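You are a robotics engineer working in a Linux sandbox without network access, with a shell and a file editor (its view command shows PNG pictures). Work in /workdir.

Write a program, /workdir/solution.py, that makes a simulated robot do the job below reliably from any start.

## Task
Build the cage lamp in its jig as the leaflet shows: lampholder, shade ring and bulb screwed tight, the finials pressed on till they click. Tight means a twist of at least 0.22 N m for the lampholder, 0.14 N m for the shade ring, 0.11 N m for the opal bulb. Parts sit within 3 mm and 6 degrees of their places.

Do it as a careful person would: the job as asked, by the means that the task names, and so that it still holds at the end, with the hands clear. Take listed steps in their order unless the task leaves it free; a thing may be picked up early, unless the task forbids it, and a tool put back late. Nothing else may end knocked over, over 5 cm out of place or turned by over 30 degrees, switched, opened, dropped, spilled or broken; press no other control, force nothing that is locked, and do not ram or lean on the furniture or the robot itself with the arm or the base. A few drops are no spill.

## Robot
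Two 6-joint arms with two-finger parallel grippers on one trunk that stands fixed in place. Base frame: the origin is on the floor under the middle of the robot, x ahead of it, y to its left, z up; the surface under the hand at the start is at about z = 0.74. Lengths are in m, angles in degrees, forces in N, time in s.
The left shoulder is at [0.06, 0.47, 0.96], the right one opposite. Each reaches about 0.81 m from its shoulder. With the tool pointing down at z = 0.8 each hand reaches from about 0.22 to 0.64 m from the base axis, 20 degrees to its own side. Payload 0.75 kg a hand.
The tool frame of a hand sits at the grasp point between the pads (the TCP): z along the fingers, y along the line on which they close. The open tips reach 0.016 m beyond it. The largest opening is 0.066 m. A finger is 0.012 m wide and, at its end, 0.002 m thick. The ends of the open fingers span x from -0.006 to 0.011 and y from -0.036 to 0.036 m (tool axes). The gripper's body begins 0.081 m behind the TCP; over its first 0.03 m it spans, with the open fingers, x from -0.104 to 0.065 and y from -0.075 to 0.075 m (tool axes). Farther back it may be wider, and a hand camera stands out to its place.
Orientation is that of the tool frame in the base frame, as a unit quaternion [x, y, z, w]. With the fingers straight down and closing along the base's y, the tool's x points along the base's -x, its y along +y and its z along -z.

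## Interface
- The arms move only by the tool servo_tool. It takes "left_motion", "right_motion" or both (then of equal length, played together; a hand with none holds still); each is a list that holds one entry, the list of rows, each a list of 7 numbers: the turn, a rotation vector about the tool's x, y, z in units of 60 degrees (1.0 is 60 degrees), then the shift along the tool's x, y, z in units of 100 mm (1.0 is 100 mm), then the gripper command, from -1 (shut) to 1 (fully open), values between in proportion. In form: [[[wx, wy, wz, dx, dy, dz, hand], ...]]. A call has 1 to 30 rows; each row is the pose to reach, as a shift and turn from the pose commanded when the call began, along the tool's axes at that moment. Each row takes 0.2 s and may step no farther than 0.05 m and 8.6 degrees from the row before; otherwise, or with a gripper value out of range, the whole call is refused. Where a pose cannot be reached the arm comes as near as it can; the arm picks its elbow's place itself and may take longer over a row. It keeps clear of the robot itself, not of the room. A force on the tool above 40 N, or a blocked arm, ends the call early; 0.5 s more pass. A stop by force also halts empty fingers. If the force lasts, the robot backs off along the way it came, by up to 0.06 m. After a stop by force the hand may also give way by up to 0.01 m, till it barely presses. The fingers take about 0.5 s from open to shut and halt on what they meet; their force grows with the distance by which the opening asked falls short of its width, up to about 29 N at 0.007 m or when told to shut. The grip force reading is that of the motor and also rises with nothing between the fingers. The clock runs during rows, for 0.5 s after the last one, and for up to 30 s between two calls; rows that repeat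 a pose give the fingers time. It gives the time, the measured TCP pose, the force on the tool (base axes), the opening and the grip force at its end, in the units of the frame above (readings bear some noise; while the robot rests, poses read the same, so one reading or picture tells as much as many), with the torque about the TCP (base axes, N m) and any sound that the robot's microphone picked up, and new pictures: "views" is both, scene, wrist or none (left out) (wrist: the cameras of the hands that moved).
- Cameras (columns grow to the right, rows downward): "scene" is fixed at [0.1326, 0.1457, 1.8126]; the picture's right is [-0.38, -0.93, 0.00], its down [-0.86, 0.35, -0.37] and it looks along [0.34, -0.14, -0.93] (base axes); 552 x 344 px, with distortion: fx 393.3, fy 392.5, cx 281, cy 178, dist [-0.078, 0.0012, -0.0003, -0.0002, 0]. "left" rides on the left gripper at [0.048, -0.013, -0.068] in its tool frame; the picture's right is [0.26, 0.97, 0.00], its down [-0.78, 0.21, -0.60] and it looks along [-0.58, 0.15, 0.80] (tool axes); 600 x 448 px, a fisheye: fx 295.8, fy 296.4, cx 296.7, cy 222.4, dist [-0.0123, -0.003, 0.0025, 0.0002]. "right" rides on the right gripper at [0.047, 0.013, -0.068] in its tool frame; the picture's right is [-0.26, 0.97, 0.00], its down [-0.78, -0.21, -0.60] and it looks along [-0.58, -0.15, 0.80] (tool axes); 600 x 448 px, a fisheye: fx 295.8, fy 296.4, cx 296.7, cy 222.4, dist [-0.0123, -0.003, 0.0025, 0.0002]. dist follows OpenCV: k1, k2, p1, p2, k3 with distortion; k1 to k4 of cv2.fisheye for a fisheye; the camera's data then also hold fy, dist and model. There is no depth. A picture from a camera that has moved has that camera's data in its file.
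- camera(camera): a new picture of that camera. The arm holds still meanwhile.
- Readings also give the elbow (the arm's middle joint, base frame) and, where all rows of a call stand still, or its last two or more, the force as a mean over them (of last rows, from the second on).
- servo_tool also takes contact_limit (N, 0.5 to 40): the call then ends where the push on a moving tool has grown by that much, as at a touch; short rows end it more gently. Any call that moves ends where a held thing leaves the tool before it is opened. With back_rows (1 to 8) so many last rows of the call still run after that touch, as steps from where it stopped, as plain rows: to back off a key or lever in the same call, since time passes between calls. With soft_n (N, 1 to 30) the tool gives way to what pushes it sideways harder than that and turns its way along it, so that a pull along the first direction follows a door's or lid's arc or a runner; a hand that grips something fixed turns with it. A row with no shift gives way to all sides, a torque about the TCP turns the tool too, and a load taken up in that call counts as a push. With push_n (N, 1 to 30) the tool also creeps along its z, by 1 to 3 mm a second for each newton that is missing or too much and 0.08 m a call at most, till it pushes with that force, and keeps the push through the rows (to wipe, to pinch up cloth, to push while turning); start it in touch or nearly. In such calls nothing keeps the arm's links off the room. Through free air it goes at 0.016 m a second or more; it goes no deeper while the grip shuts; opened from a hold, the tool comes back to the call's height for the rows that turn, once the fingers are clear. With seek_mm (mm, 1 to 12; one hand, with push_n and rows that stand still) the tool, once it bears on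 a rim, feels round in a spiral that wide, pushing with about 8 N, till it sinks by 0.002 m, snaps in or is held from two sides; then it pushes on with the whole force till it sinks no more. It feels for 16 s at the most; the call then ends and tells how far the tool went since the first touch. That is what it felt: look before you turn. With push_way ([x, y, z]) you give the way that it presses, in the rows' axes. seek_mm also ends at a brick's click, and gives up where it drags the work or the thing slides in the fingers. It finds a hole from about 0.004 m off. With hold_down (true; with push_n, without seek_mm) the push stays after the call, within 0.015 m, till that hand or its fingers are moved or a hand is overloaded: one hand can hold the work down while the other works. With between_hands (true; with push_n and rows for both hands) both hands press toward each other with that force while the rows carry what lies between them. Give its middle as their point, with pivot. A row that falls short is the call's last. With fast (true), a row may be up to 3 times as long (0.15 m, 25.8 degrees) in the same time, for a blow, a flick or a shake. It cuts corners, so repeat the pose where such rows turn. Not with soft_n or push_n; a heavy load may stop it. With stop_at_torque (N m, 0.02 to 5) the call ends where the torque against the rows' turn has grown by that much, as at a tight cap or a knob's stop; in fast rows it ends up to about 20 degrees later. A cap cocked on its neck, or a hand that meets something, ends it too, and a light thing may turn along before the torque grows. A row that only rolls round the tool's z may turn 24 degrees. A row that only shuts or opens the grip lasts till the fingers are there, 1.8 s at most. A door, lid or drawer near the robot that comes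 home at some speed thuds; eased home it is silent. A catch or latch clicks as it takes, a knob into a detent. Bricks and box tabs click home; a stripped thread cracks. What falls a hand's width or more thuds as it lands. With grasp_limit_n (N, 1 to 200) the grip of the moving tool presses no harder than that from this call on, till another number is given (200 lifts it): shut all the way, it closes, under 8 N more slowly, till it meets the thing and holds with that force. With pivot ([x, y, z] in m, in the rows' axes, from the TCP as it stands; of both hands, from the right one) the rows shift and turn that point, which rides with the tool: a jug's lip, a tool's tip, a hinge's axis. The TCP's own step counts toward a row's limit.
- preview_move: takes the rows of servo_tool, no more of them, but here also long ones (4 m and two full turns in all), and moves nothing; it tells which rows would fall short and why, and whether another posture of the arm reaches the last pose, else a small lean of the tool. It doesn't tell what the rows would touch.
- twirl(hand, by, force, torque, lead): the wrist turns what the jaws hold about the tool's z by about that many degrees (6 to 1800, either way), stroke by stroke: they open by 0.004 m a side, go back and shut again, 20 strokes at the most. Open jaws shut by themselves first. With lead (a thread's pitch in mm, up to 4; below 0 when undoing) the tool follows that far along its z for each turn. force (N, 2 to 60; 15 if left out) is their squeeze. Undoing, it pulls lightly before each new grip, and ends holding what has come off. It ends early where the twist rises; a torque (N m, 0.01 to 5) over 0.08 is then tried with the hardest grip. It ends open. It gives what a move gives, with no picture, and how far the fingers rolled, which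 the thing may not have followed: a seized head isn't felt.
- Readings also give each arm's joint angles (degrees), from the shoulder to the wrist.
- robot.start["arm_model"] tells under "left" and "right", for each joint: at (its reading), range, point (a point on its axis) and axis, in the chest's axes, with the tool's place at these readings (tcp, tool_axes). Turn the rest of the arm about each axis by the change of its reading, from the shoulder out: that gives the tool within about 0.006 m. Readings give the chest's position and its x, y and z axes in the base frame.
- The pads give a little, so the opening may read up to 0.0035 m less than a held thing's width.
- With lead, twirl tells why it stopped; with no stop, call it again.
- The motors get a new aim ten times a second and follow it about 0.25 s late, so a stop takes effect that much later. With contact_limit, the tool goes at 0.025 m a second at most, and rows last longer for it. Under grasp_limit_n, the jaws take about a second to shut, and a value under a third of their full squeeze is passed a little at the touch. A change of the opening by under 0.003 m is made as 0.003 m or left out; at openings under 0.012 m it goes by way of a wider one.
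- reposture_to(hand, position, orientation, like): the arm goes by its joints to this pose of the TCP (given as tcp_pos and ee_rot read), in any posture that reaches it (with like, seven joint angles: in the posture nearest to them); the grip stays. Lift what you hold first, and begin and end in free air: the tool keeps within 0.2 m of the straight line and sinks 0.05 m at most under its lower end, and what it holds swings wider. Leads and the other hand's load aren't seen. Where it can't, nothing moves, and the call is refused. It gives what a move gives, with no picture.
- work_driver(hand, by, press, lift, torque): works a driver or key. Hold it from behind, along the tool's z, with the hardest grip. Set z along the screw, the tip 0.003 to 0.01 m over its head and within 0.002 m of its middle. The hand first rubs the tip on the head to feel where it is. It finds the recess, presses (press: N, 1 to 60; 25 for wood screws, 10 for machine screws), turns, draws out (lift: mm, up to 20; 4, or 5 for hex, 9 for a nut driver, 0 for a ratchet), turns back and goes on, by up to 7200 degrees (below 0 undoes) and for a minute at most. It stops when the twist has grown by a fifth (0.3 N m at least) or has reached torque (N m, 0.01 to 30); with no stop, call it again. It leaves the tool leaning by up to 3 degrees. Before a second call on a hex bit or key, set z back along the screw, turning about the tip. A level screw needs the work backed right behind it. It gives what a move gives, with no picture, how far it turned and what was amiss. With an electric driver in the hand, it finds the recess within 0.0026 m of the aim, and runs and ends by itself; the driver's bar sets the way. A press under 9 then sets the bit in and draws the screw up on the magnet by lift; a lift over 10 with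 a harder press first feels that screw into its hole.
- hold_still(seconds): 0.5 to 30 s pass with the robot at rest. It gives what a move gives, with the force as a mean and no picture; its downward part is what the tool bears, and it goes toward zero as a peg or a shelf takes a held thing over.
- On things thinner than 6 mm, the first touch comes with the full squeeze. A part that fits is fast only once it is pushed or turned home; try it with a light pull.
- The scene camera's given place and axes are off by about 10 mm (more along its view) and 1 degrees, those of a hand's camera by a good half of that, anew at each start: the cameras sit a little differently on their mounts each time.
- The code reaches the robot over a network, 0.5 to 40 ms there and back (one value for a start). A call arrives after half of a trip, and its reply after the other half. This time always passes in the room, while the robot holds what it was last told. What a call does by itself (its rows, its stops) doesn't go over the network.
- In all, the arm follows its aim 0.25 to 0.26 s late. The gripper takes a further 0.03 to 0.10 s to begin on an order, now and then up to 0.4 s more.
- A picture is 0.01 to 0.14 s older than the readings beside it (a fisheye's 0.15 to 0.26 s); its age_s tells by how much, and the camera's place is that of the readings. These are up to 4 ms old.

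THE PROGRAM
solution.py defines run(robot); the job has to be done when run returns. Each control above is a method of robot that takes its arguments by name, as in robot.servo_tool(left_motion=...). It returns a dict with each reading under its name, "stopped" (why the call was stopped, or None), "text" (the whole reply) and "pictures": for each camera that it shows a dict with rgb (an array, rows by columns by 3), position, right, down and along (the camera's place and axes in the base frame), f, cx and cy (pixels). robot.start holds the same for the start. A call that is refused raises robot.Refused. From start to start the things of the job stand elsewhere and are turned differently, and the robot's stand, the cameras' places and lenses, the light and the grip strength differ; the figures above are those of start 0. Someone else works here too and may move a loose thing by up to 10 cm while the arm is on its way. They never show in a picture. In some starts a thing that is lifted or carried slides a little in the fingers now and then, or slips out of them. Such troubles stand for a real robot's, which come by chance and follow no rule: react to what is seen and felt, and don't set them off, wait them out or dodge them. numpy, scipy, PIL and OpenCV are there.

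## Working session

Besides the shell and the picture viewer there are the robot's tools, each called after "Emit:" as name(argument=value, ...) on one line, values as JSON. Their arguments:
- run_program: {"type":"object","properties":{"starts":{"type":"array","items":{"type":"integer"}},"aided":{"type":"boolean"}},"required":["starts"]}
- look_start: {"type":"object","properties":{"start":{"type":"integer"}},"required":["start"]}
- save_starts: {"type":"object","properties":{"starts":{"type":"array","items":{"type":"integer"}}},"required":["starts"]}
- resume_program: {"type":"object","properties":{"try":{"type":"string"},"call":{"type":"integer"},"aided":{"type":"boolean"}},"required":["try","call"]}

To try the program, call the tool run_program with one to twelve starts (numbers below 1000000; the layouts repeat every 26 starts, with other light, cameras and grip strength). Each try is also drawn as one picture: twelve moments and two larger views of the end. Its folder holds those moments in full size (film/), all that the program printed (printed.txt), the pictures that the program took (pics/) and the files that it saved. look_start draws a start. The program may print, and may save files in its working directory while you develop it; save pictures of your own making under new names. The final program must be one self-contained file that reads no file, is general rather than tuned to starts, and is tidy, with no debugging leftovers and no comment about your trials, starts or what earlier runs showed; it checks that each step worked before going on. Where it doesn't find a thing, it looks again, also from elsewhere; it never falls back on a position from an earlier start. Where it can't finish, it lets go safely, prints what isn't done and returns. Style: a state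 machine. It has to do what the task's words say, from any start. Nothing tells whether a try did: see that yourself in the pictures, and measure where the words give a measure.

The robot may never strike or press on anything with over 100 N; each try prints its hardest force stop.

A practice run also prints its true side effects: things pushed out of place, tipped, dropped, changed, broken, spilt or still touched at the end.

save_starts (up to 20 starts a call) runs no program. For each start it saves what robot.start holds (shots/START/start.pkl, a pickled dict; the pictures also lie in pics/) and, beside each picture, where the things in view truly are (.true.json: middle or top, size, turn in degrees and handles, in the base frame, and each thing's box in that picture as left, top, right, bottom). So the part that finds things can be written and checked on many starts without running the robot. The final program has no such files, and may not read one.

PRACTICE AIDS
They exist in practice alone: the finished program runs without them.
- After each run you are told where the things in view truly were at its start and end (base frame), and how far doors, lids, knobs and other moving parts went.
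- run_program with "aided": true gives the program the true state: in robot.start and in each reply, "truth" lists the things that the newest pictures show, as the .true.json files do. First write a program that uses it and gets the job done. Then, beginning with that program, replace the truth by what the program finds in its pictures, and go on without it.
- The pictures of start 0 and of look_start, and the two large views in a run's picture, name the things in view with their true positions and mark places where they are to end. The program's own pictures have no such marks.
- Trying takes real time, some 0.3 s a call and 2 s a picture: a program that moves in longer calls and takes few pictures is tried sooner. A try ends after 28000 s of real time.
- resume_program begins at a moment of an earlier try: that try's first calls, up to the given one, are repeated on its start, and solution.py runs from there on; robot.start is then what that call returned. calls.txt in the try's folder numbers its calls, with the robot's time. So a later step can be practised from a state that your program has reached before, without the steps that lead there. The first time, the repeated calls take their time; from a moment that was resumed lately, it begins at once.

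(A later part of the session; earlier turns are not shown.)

View /workdir/v/a.png

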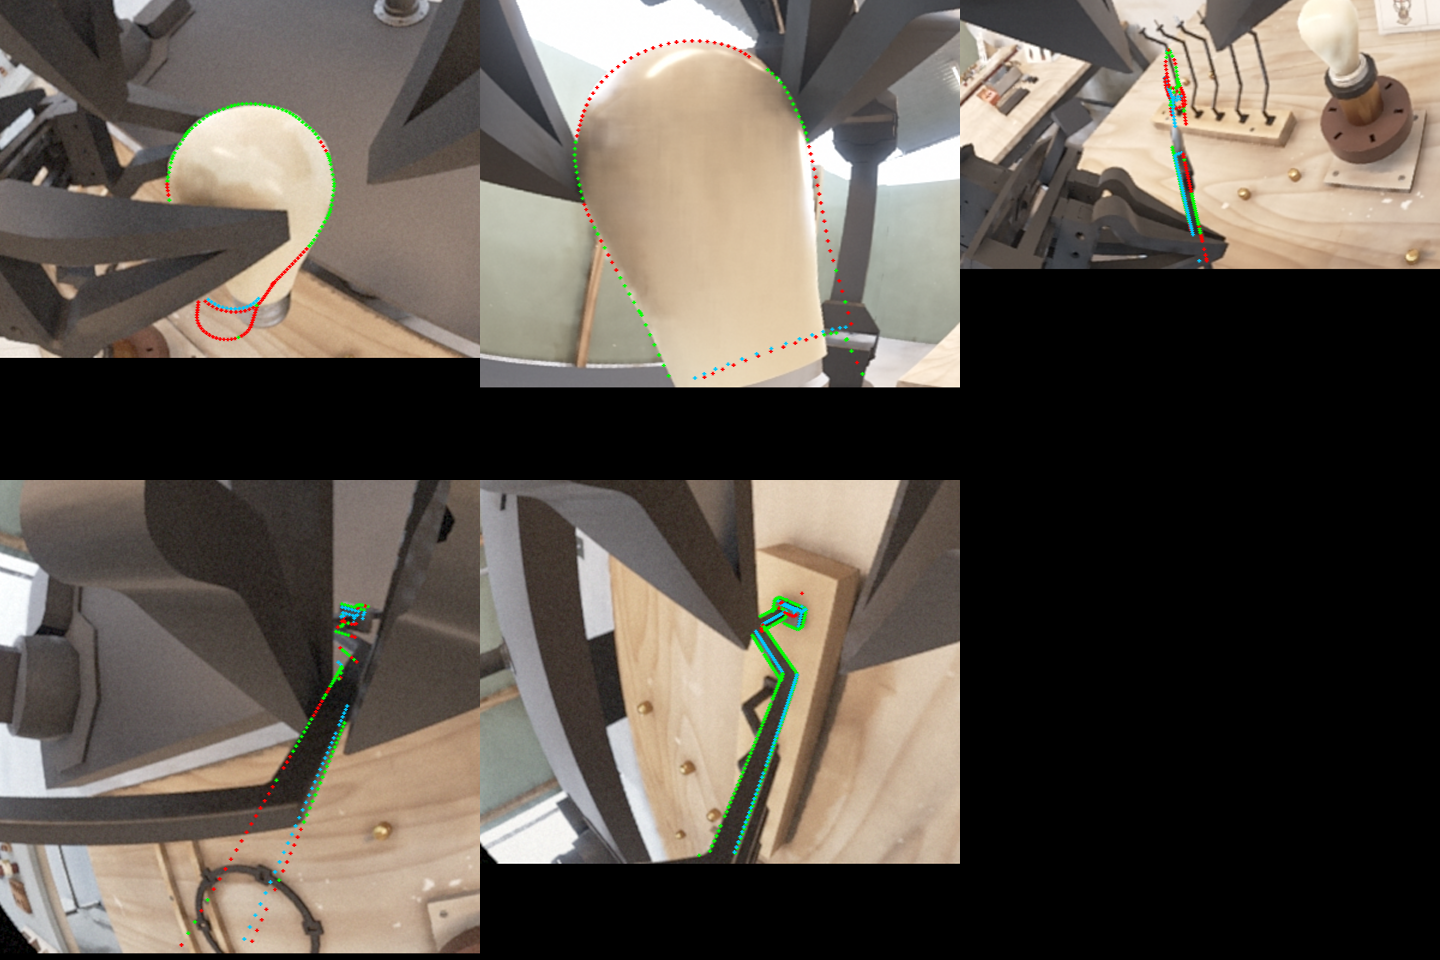

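```bash
cd /workdir; wc -l src/*.py; cat src/a_head.py src/b_views.py src/c_shapes.py
```

```text
   163 src/a_head.py
   227 src/b_views.py
   167 src/c_shapes.py
   192 src/d_vision.py
   218 src/e_arm.py
   175 src/f_plan.py
    92 src/g_parts.py
   107 src/h_find.py
   361 src/i_carry.py
   257 src/j_cell.py
   310 src/k_job.py
  2269 total
"""Builds the cage lamp in its jig, as a state machine for the two-armed robot."""
from collections import Counter, namedtuple
from contextlib import suppress
from copy import copy
from functools import cache, cached_property
from itertools import product

import cv2
import numpy as np
from scipy.spatial import cKDTree
from scipy.spatial.distance import cdist
from scipy.spatial.transform import Rotation

TABLE = 0.74
UP = np.array([0.0, 0.0, 1.0])
SIDES = {"left": -1.0, "right": 1.0}
CHANCE = np.random.default_rng(0)
rad = np.radians
norm = np.linalg.norm


class Setback(Exception):
    """A step did not come out as it should."""


class Stopped(Setback):
    """A move ended before its last row."""


class Lost(Setback):
    """A part is not where it was thought to be."""


# ---------------------------------------------------------------- geometry

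def unit(v):
    return v / np.maximum(norm(v, axis=-1, keepdims=True), 1e-12)


def wrap(angle, period=2 * np.pi):
    return (angle + period / 2) % period - period / 2


def rot(axis, angle):
    """Rotation matrices about the x (0), y (1) or z (2) axis, for one angle or many."""
    angle = np.asarray(angle, float)
    i, j = (axis + 1) % 3, (axis + 2) % 3
    m = np.zeros(angle.shape + (3, 3))
    m[..., axis, axis] = 1
    m[..., i, i] = m[..., j, j] = np.cos(angle)
    m[..., j, i] = np.sin(angle)
    m[..., i, j] = -m[..., j, i]
    return m


def turn(rotvec):
    return Rotation.from_rotvec(rotvec).as_matrix()


def rotvec(matrix):
    return Rotation.from_matrix(matrix).as_rotvec()


def pose(place=(0, 0, 0), axes=np.eye(3)):
    """The matrices of one pose or many."""
    t = np.zeros(np.broadcast_shapes(np.shape(place)[:-1], axes.shape[:-2]) + (4, 4))
    t[..., :3, :3], t[..., :3, 3], t[..., 3, 3] = axes, place, 1
    return t


def inverse(t):
    return pose(-t[:3, :3].T @ t[:3, 3], t[:3, :3].T)


def apply(t, points):
    return np.asarray(points, float) @ t[:3, :3].T + t[:3, 3]


def shifted(t, by):
    return pose(t[..., :3, 3] + by, t[..., :3, :3])


def raised(t, height):
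    return shifted(t, UP * height)


def backed(t, by):
    return shifted(t, -by * t[..., :3, 2])


def turned(t, vector, about):
    """The pose t after a turn by a rotation vector about a point."""
    r = turn(vector)
    return pose(about + r @ (t[:3, 3] - about), r @ t[:3, :3])


def between(a, b, share):
    return pose(a[:3, 3] + share * (b[:3, 3] - a[:3, 3]),
                turn(share * rotvec(b[:3, :3] @ a[:3, :3].T)) @ a[:3, :3])


def apart(a, b):
    """Distance and angle between two poses."""
    return norm(a[:3, 3] - b[:3, 3]), norm(rotvec(a[:3, :3] @ b[:3, :3].T))


def heading(v):
    return np.arctan2(v[1], v[0])


def polar(radius, angle, z=0.0):
    radius, angle, z = np.broadcast_arrays(radius, angle, z)
    return np.stack([radius * np.cos(angle), radius * np.sin(angle), z], -1)


def tool_axes(yaw, lean=0.0, roll=0.0):
    """Fingers down and leaning toward yaw, the way that the hand's camera faces."""
    return rot(2, yaw) @ rot(1, -lean) @ np.diag([-1.0, 1.0, -1.0]) @ rot(2, roll)


# -------------------------------------------------------------- kinematics

UPPER_ARM = np.array([0.05955, 0.0, 0.3])
FOREARM = 0.3
HAND = 0.2


def shoulder(side):
    return np.array([0.06, -0.47 * SIDES[side], 0.96])


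def chain(side, q):
    """Elbow, wrist, TCP and tool axes for joint angles q (one set or many)."""
    s, q = SIDES[side], np.asarray(q)
    r = rot(2, s * q[..., 0]) @ rot(1, q[..., 1])
    elbow = shoulder(side) + r @ UPPER_ARM
    r = r @ rot(1, q[..., 2])
    wrist = elbow + FOREARM * r[..., 2]
    r = r @ rot(2, s * q[..., 3]) @ rot(1, q[..., 4]) @ rot(2, s * q[..., 5])
    return elbow, wrist, wrist + HAND * r[..., 2], r


def forward(side, q):
    return pose(*chain(side, q)[2:])


def backward(side, t):
    """Joint angles for tool poses t, elbow up and wrist bent down; NaN beyond reach."""
    s = SIDES[side]
    w = t[..., :3, 3] - HAND * t[..., :3, 2] - shoulder(side)
    upper, crank = norm(UPPER_ARM), np.arctan2(UPPER_ARM[0], UPPER_ARM[2])
    cos = ((w * w).sum(-1) - upper ** 2 - FOREARM ** 2) / (2 * upper * FOREARM)
    bend = np.arccos(np.where(np.abs(cos) <= 1, cos, np.nan))
    swing = np.arctan2(w[..., 1], w[..., 0])
    rise = (np.arctan2(np.hypot(w[..., 0], w[..., 1]), w[..., 2])
            - np.arctan2(FOREARM * np.sin(bend), upper + FOREARM * cos))
    m = np.swapaxes(rot(2, swing) @ rot(1, rise + bend), -1, -2) @ t[..., :3, :3]
    return np.stack([s * swing, rise - crank, bend + crank,
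                     s * np.arctan2(m[..., 1, 2], m[..., 0, 2]),
                     np.arccos(np.clip(m[..., 2, 2], -1, 1)),
                     s * np.arctan2(m[..., 2, 1], -m[..., 2, 0])], -1)


# ------------------------------------------------------------- calibration

class Linkage:
    """One arm as it truly is. Its errors: joint offsets, tilt and shift of its foot, and
    turn and shift of its camera."""

    SPREAD = np.r_[rad([1, 1, 1, 3, 3, 3, 0.5, 0.5]), [0.003] * 3, rad([0.7] * 3), [0.008] * 3]

    def __init__(self, side):
        self.side = side
        self.errors = np.zeros(len(self.SPREAD))
        self.mount = None

    def foot(self, errors=None):
        e = self.errors if errors is None else errors
        return shifted(turned(np.eye(4), np.r_[e[6:8], 0], shoulder(self.side)), e[8:11])

    def tool(self, q, errors=None):
        """The true pose of the tool at the joint readings q."""
        e = self.errors if errors is None else errors
        return self.foot(e) @ forward(self.side, q + e[:6])

    def joints(self, t):
        """The joint readings at which the tool truly has the poses t."""
        return backward(self.side, inverse(self.foot()) @ t) - self.errors[:6]

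    def lens(self, errors=None):
        e = self.errors if errors is None else errors
        return pose(self.mount[:3, 3] + e[14:], turn(e[11:14]) @ self.mount[:3, :3])

    def camera(self, q, errors=None):
        return self.tool(q, errors) @ self.lens(errors)


def told_pose(reply, side):
    return pose(reply[side + "_tcp_pos"], Rotation.from_quat(reply[side + "_ee_rot"]).as_matrix())


def told_camera(picture):
    axes = np.array([picture["right"], picture["down"], picture["along"]]).T
    return pose(picture["position"], Rotation.from_matrix(axes).as_matrix())


class View:
    """A picture of a hand's fisheye camera, with the place that it was taken from and the
    parts of the robot that stand in it."""

    def __init__(self, arm, picture):
        self.linkage, self.picture, self.width = arm.linkage, picture, arm.width
        self.other = arm.other.spheres(loaded=False)
        self.rgb = np.asarray(picture["rgb"], np.float32)
        self.focal = np.array([picture["f"], picture["fy"]])
        self.middle = np.array([picture["cx"], picture["cy"]])
        self.nudge = np.zeros(6)
        self.locate()

    def locate(self):
        link = self.linkage
        self.q = backward(link.side, told_camera(self.picture) @ inverse(link.mount))
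        t = link.camera(self.q)
        self.camera = pose(t[:3, 3] + self.nudge[:3], turn(self.nudge[3:]) @ t[:3, :3])
        self.eye = self.camera[:3, 3]
        self.tool = self.camera @ inverse(link.lens())
        self.robot = np.vstack([placed(self.tool, fingers(self.width)), self.other])

    def project(self, points):
        c = (points - self.eye) @ self.camera[:3, :3]
        r = np.hypot(c[..., 0], c[..., 1]) + 1e-12
        angle = np.arctan2(r, c[..., 2])
        bent = angle * np.polyval(np.r_[self.picture["dist"][3::-1], 1], np.minimum(angle, 1.3) ** 2)
        return c[..., :2] * (bent / r)[..., None] * self.focal + self.middle

    def inside(self, pixels, border=3):
        size = np.array(self.rgb.shape[1::-1])
        return (((pixels > border) & (pixels < size - 1 - border)).all(-1)
                & (norm((pixels - self.middle) / self.focal, axis=-1) < 1.03))

    @cached_property
    def free(self):
        """An image that is 1 where the robot is not in the way."""
        free = np.ones(self.rgb.shape[:2], np.uint8)
        rays, radii = self.robot[:, :3] - self.eye, self.robot[:, 3]
        far = norm(rays, axis=1)
        ahead = (rays @ self.camera[:3, 2] > 0.2 * far) & (far > radii)
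        for pixel, size in zip(self.project(self.robot[ahead, :3]), np.arcsin(radii[ahead] / far[ahead])):
            cv2.circle(free, np.int32(pixel), int(1.1 * size * self.focal[0] + 6), 0, -1)
        return free

    def shows(self, pixels):
        return self.inside(pixels) & (sample(self.free, pixels) > 0)

    @cached_property
    def tint(self):
        """The picture as lightness, redness and yellowness against the table's colour."""
        pixels = self.project(np.stack(np.meshgrid(np.arange(0.28, 0.72, 0.01), np.arange(-0.55, 0.4, 0.01), TABLE), -1))
        shown, logs = self.shows(pixels), np.log(self.rgb + 10)
        table = sample(logs, pixels[shown]) if shown.any() else logs[self.free > 0]
        return (logs - np.median(table, 0)) @ np.float32([[1 / 3, 1, 0.5], [1 / 3, -1, 0.5], [1 / 3, 0, -1]])


def sample(image, pixels):
    """The image's values at any array of pixel places."""
    flat = np.asarray(pixels, np.float32).reshape(-1, 2)
    count = len(flat)
    flat = np.vstack([flat, np.zeros((512 - count % 512, 2), np.float32)]).reshape(-1, 512, 2)
    values = cv2.remap(image, flat, None, cv2.INTER_LINEAR, borderMode=cv2.BORDER_REPLICATE)
    return values.reshape((-1,) + image.shape[2:])[:count].reshape(pixels.shape[:-1] + image.shape[2:])


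def blur(image, sigma):
    return cv2.GaussianBlur(image, (0, 0), sigma)


class Grain:
    """The wood grain of the table top as one view shows it from straight above."""

    CORNER, EXTENT, HALF = np.array([0.14, -0.7]), np.array([0.62, 1.3]), 11

    def __init__(self, view, cell, raised_things):
        self.view, self.cell = view, cell
        cells = np.indices((self.EXTENT / cell).astype(int)).transpose(1, 2, 0)
        points = self.place(cells)
        pixels = view.project(points)
        red = blur(view.rgb[..., 0], 1.2)
        bright = cv2.erode(np.float32(red > 0.6 * np.percentile(red, 75)), np.ones((7, 7)))
        smear = ((points - view.eye) ** 2).sum(-1) / (view.eye[2] - TABLE) / view.focal[0]
        good = np.float32((sample(bright, pixels) > 0.99) & view.inside(pixels) & (smear < 2.2 * cell))
        for corners in raised_things:
            below = corners[corners[:, 2] < view.eye[2] - 0.01] - view.eye
            shadow = view.eye[:2] + below[:, :2] * (TABLE - view.eye[2]) / below[:, 2:]
            outline = cv2.convexHull(np.int32((shadow - self.CORNER) / cell)[:, ::-1].copy())
            cv2.fillConvexPoly(good, outline, 0)
        light = sample(np.log(view.rgb[..., 1:].mean(-1) + 10), pixels) * good
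        fine, broad = (blur(light, s) / (blur(good, s) + 1e-6) for s in (1, 4))
        self.image = np.tanh((fine - broad) / 0.04) * good
        self.whole = cv2.erode(good, np.ones((2 * self.HALF + 1,) * 2), borderValue=0) > 0
        self.richness = cv2.cornerMinEigenVal(self.image, 2 * self.HALF - 3)

    def place(self, cells):
        flat = self.CORNER + self.cell * cells
        return np.concatenate([flat, np.full(flat.shape[:-1] + (1,), TABLE)], -1)

    def shared(self, other):
        return np.argwhere((self.whole & other.whole)[::self.HALF, ::self.HALF]) * self.HALF

    def matches(self, other, reach, most=70):
        """Rays of both cameras to the same bits of grain, and how sharply each bit is set."""
        h, far = self.HALF, self.HALF + reach
        spots = self.shared(other)
        spots = spots[((spots >= far) & (spots < np.array(self.image.shape) - far)).all(1)]
        found = []
        for i, j in spots[np.argsort(-self.richness[tuple(spots.T)])[:most]]:
            score = cv2.matchTemplate(other.image[i - far:i + far + 1, j - far:j + far + 1],
                                      self.image[i - h:i + h + 1, j - h:j + h + 1], cv2.TM_CCOEFF_NORMED)
            _, top, _, (x, y) = cv2.minMaxLoc(score)
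            if top < 0.72 or min(x, y) == 0 or max(x, y) == 2 * reach:
                continue
            n = score[y - 1:y + 2, x - 1:x + 2]
            skew = (n[0, 2] + n[2, 0] - n[2, 2] - n[0, 0]) / 4
            bend = np.array([[2 * top - n[0, 1] - n[2, 1], skew], [skew, 2 * top - n[1, 0] - n[1, 2]]])
            sharp, ways = np.linalg.eigh(bend)
            if sharp[0] < 0.002:
                continue
            part = np.linalg.solve(bend, [n[2, 1] - n[0, 1], n[1, 2] - n[1, 0]]) / 2
            if np.abs(part).max() < 1.2:
                weight = ways * np.sqrt(np.maximum(sharp - 0.01, 1e-4) / (1.02 - top)) @ ways.T
                found.append(np.r_[i, j, i + y - reach + part[0], j + x - reach + part[1], weight.ravel()])
        found = np.reshape(found, (-1, 8))
        return (apply(inverse(self.view.camera), self.place(found[:, :2])),
                apply(inverse(other.view.camera), self.place(found[:, 2:4])),
                found[:, 4:].reshape(-1, 2, 2) / self.cell)


def table_hits(cameras, rays):
    """Where the rays meet the table, and how that changes with each camera's pose."""
    eye, way = cameras[:, :3, 3], np.einsum("nij,nj->ni", cameras[:, :3, :3], rays)
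    way = way * (TABLE - eye[:, 2:]) / way[:, 2:]
    slide = np.concatenate([np.tile(np.eye(2), (len(way), 1, 1)), -way[:, :2, None] / way[:, 2:, None]], 2)
    return (eye + way)[:, :2], np.concatenate([slide, np.cross(way[:, None], slide)], 2)


def camera_slopes(view):
    """How a view's camera pose changes with its arm's errors."""
    link, step = view.linkage, 1e-5
    now = link.camera(view.q)
    then = [link.camera(view.q, link.errors + step * e) for e in np.eye(len(link.errors))]
    return np.array([np.r_[t[:3, 3] - now[:3, 3], rotvec(t[:3, :3] @ now[:3, :3].T)] for t in then]).T / step


def calibrate(views, cell, reach, raised_things=()):
    """Sets both arms' errors so that all views agree on the table's grain.
    Returns the number of agreeing bits of grain for each view."""
    grains = [Grain(v, cell, raised_things) for v in views]
    pairs = {(i, j): a.matches(b, reach) for j, b in enumerate(grains) for i, a in enumerate(grains[:j])}
    first, second = (np.concatenate([np.full(len(m[0]), k[n]) for k, m in pairs.items()]) for n in (0, 1))
    rays_a, rays_b, weight = (np.concatenate([m[n] for m in pairs.values()]) for n in range(3))
    links = sorted({v.linkage for v in views}, key=lambda link: link.side)
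    size, count = len(Linkage.SPREAD), len(views)
    spread = np.concatenate([Linkage.SPREAD for _ in links] + [[0.0003] * 3 + [0.001] * 3] * count)
    rows = np.arange(len(first))
    for scale in np.maximum(0.3, 0.5 * reach * 0.65 ** np.arange(12)):
        cameras = np.array([v.camera for v in views])
        hit_a, slope_a = table_hits(cameras[first], rays_a)
        hit_b, slope_b = table_hits(cameras[second], rays_b)
        miss = np.einsum("nij,nj->ni", weight, hit_a - hit_b)
        slopes = np.zeros((len(miss), count, 2, 6))
        for index, slope in ((first, slope_a), (second, -slope_b)):
            slopes[rows, index] = weight @ slope
            slopes[rows, index, :, 2] -= miss / (2 * (cameras[index, 2, 3:] - TABLE))
        trust = 0.3 / scale / (1 + (miss ** 2).sum(1) / scale ** 2)
        slopes = (slopes * trust[:, None, None, None]).transpose(0, 2, 1, 3).reshape(-1, 6 * count)
        share = np.hstack([np.zeros((6 * count, size * len(links))), np.eye(6 * count)])
        for n, view in enumerate(views):
            k = links.index(view.linkage)
            share[6 * n:6 * n + 6, size * k:size * (k + 1)] = camera_slopes(view)
        now = np.concatenate([link.errors for link in links] + [v.nudge for v in views])
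        now -= np.linalg.solve(share.T @ (slopes.T @ slopes) @ share + np.diag(spread ** -2),
                               share.T @ (slopes.T @ (miss * trust[:, None]).ravel()) + now / spread ** 2)
        for k, link in enumerate(links):
            link.errors = now[size * k:size * (k + 1)]
        for view, nudge in zip(views, now[size * len(links):].reshape(-1, 6)):
            view.nudge = nudge
            view.locate()
    agreed = norm(miss, axis=1) < 0.4
    return np.bincount(np.r_[first[agreed], second[agreed]], minlength=count)


# ------------------------------------------------------------------ shapes
# Shapes are given in millimetres, as stacks of rings that run counter-clockwise.

BEAD = 0.0025
DARK, PLAIN, BRIGHT = -1, 0, 1
SIXTHS = rad(60) * np.arange(6)


def ring(radius, z, sides=48):
    return polar(radius, np.arange(sides) * 2 * np.pi / sides, z)


def hexagon(flats, z):
    return ring(flats / np.sqrt(3), z, 6)


def oblong(x0, x1, y0, y1, z):
    return np.array([[x1, y0, z], [x1, y1, z], [x0, y1, z], [x0, y0, z]], float)


def lathe(*profile):
    return np.array([ring(radius, z) for radius, z in profile])


def box(x0, x1, y0, y1, z0, z1):
    return np.array([oblong(x0, x1, y0, y1, z) for z in (z0, z1)])


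def bar(path, across, width, depth):
    """A bar along a flat path: its width lies across the path's plane, its depth in it."""
    path, across = np.array(path, float), np.array(across, float)
    ways = unit(np.diff(path, axis=0))
    ways = np.vstack([ways[:1], unit(ways[1:] + ways[:-1]) / norm(ways[1:] + ways[:-1], axis=1)[:, None] * 2,
                      ways[-1:]])
    section = oblong(-depth / 2, depth / 2, -width / 2, width / 2, 0)
    return path[:, None] + section[:, :1] * np.cross(across, ways)[:, None] + section[:, 1:2] * across


def six_round(rings):
    return [rings @ rot(2, angle).T for angle in SIXTHS]


class Shape:
    """The edges and the skin of a thing. Solids and marks (outlines on a level face) come
    with their tone against what is around them."""

    def __init__(self, solids, marks=(), spacing=2.0):
        self.spacing, self.rows, skin = spacing, [], []
        for rings, tone in solids:
            ends = [np.broadcast_to(r.mean(0), r.shape)[None] for r in (rings[0], rings[-1])]
            a = np.concatenate([ends[0], rings, ends[1]])
            b = np.roll(a, -1, 1)
            faces = unit(np.cross(b[1:] - a[:-1], a[1:] - b[:-1]))
            self.add(a[1:-1], b[1:-1], faces[:-1], faces[1:], tone)
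            self.add(a[1:-2], a[2:-1], np.roll(faces, 1, 1)[1:-1], faces[1:-1], tone)
            for i, k in np.ndindex(faces.shape[:2]):
                corners = np.array([[a[i, k], b[i, k]], [a[i + 1, k], b[i + 1, k]]])
                u, v = (self.shares(norm(np.diff(corners, axis=n), axis=-1).max(), 2 * spacing) for n in (0, 1))
                skin.append(np.einsum("ia,jb,abc->ijc", np.c_[1 - u, u], np.c_[1 - v, v], corners).reshape(-1, 3)
                            - 2 * faces[i, k])
        for outline, tone in marks:
            after = np.roll(outline, -1, 0)
            facing = np.broadcast_to(unit(np.cross(outline, after).sum(0)), outline.shape)
            self.add(outline, after, facing, facing, tone, np.cross(after - outline, facing))
        rows = np.concatenate(self.rows)
        self.points, self.ways, self.outward = rows[:, :3] / 1000, rows[:, 3:6], rows[:, 6:9]
        self.faces, self.tones = rows[:, 9:15].reshape(-1, 2, 3), rows[:, 15]
        self.marked = rows[:, 16] > 0
        self.sharp = (self.faces[:, 0] * self.faces[:, 1]).sum(1) < 0.8
        skin = np.concatenate(skin)
        self.beads = skin[np.unique(np.round(skin / (1.6 * spacing)), axis=0, return_index=True)[1]] / 1000
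        self.bead = BEAD * max(1, spacing / 2.5)
        coarse = self.beads[np.unique(np.round(self.beads / 0.009), axis=0, return_index=True)[1]]
        self.coarse = np.c_[coarse, np.full(len(coarse), 0.004)]
        self.middle, self.bottom = (self.points.min(0) + self.points.max(0)) / 2, self.points[:, 2].min()
        self.radius = norm(self.points - self.middle, axis=1).max()

    @staticmethod
    def shares(length, spacing):
        count = max(1, round(length / spacing))
        return (np.arange(count) + 0.5) / count

    def add(self, starts, ends, one, other, tone, outward=None):
        marked = outward is not None
        columns = (starts, ends, one, other, outward if marked else one + other)
        for a, b, m, n, out in zip(*(np.reshape(c, (-1, 3)) for c in columns)):
            shares = self.shares(norm(b - a), self.spacing)[:, None]
            rest = np.r_[unit(b - a), unit(out), m, n, tone, marked]
            self.rows.append(np.hstack([a + shares * (b - a), np.tile(rest, (len(shares), 1))]))


def balls(x0, x1, y0, y1, z0, z1, radius):
    """Spheres that fill a box, as rows of centre and radius in metres."""
    lines = [np.linspace(a + 0.7 * radius, b - 0.7 * radius, int(np.ceil((b - a) / (1.4 * radius))))
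             if b - a > 2 * radius else [(a + b) / 2] for a, b in ((x0, x1), (y0, y1), (z0, z1))]
    centres = np.stack(np.meshgrid(*lines), -1).reshape(-1, 3)
    return np.c_[centres, np.full(len(centres), radius)] / 1000


def finger_balls():
    rows, z = [], 15.0
    while z > -75:
        x0, x1, y0, y1 = (np.interp(-z, [-16, 0, 40, 55], column) for column in
                          ([-2, -7, -26, -33], [8, 13, 24, 27], [0, 0, 2, 3], [2.5, 8, 27, 29]))
        radius = max((y1 - y0) / 2, 1.5)
        rows.append(balls(x0, x1, y0, y1, z, z, radius))
        z -= 1.3 * radius
    return np.vstack(rows)


FINGER = finger_balls()
PALM = np.vstack([balls(-38, 20, -80, 80, -103, -75, 15), balls(-35, 25, -28, 28, -140, -100, 30),
                  balls(-104, -45, -38, 38, -152, -97, 25), balls(28, 70, -30, 30, -108, -62, 17),
                  balls(-35, 35, -35, 35, -245, -130, 42)])
SLAB = np.array([0.177, 0.837])  # The top front edge of what the arms stand on, as x and z.
BODY = np.array([np.r_[shoulder(side) - drop * UP, radius] for side in SIDES
                 for drop, radius in ((0.1, 0.075), (0.19, 0.1))])


def fingers(opening):
    finger = FINGER + [0, opening / 2, 0, 0]
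    return np.vstack([finger, finger * [1, -1, 1, 1]])


def hand_balls(opening):
    return np.vstack([fingers(opening), PALM])


def placed(t, spheres):
    return np.c_[apply(t, spheres[:, :3]), spheres[:, 3]]


RIB_PATH = np.array([(x, 0, z) for x, z in ((0, 4.4), (0, 26.3), (31.8, 46.3), (59.9, 118.8), (35.7, 154.9), (35.7, 166.3))])
DOME = [(27.3 * np.cos(a), 76.3 + 27.3 * np.sin(a)) for a in rad(np.arange(0, 81, 16))]
SLANT = pose((0, 0, 4), rot(1, rad(30)))

SHAPES = {
    "jig": lambda: Shape(
        [(box(-54.8, 54.8, -54.8, 54.8, 0, 11.8), PLAIN), (lathe((21, 11.8), (21, 33)), PLAIN)],
        [(hexagon(22.6, 33), DARK)] + [(ring(4, 12, 12) + [x, y, 0], PLAIN) for x in (-42, 42) for y in (-42, 42)]),
    "racks": lambda: Shape(
        [(box(75, 135, -415, -165, 0, 24), PLAIN), (box(-5, 45, 140, 440, 0, 24), PLAIN),
         (box(-160, 30, -321, -309, 0, 12), PLAIN), (box(-160, 30, -391, -379, 0, 12), PLAIN)], spacing=2.5),
    "leaflet": lambda: Shape([(apply(SLANT, box(0, 4, -210, 210, 0, 301)), BRIGHT)], spacing=6),
    "cord grip": lambda: Shape(
        [(np.array([hexagon(21.6, 0.1), hexagon(21.6, 30)]), DARK), (np.array([hexagon(13.7, 30), hexagon(13.7, 85)]), DARK),
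         (lathe((4.3, 85), (4.3, 97.9)), DARK)], spacing=1.5),
    "collar": lambda: Shape([(lathe((19, 0.1), (26.8, 5), (26.8, 16)), DARK)], [(ring(8.3, 16, 24), DARK)]),
    "hub": lambda: Shape(
        [(lathe((52, 0), (52, 26)), DARK), (lathe((15, 26), (15, 40)), PLAIN)],
        [(hexagon(14.3, 40), DARK)] + [(slot @ rot(2, rad(30)).T, DARK) for slot in six_round(oblong(35, 45, -2.6, 2.6, 26))]),
    "lampholder": lambda: Shape(
        [(lathe((19.1, 0.3), (19.1, 56)), PLAIN)],
        [(ring(13.4, 56, 32), DARK), (ring(5.3, 0.3, 24)[::-1], DARK)]),
    "sleeve": lambda: Shape([(lathe((22, 0.3), (22, 49.2)), DARK)], [(ring(19.7, 49.2), DARK)]),
    "shade ring": lambda: Shape([(lathe((26.9, 0.3), (26.9, 11.4)), DARK)], [(ring(19.4, 11.4), PLAIN)]),
    "bulb": lambda: Shape([(lathe((12.7, 0), (12.7, 25)), PLAIN), (lathe((14.3, 25), (17.2, 40), (25.6, 66), *DOME), BRIGHT)]),
    "rib": lambda: Shape(
        [(bar(RIB_PATH, (0, 1, 0), 4, 5.2), DARK), (box(-5.4, 10.8, -5.2, 5.2, 0, 4.4), DARK),
         (box(-4.7, 4.7, -1.8, 1.8, -21.4, 0), DARK), (box(28.4, 43, -2, 2, 166.3, 170.7), DARK),
         (lathe((1.7, 170.7), (1.7, 180), (0.3, 184.5))[:, ::4] + [35.7, 0, 0], PLAIN)], spacing=1.5),
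    "hoop": lambda: Shape(
        [(part, DARK) for part in six_round(bar(polar(76.3, np.linspace(0.11, rad(60) - 0.11, 8), 2.5), UP, 4.4, 9.3))
         + six_round(box(66, 86.8, -8.2, 8.2, 0.3, 4.7))],
        [(eye, DARK) for eye in six_round(oblong(71.2, 81.6, -2.7, 2.7, 4.7))]),
    "finial": lambda: Shape([(lathe((7.4, 0), (7.4, 9.5), (6.4, 14), (3, 16.2))[:, ::2], PLAIN)], spacing=1.2),
}
```

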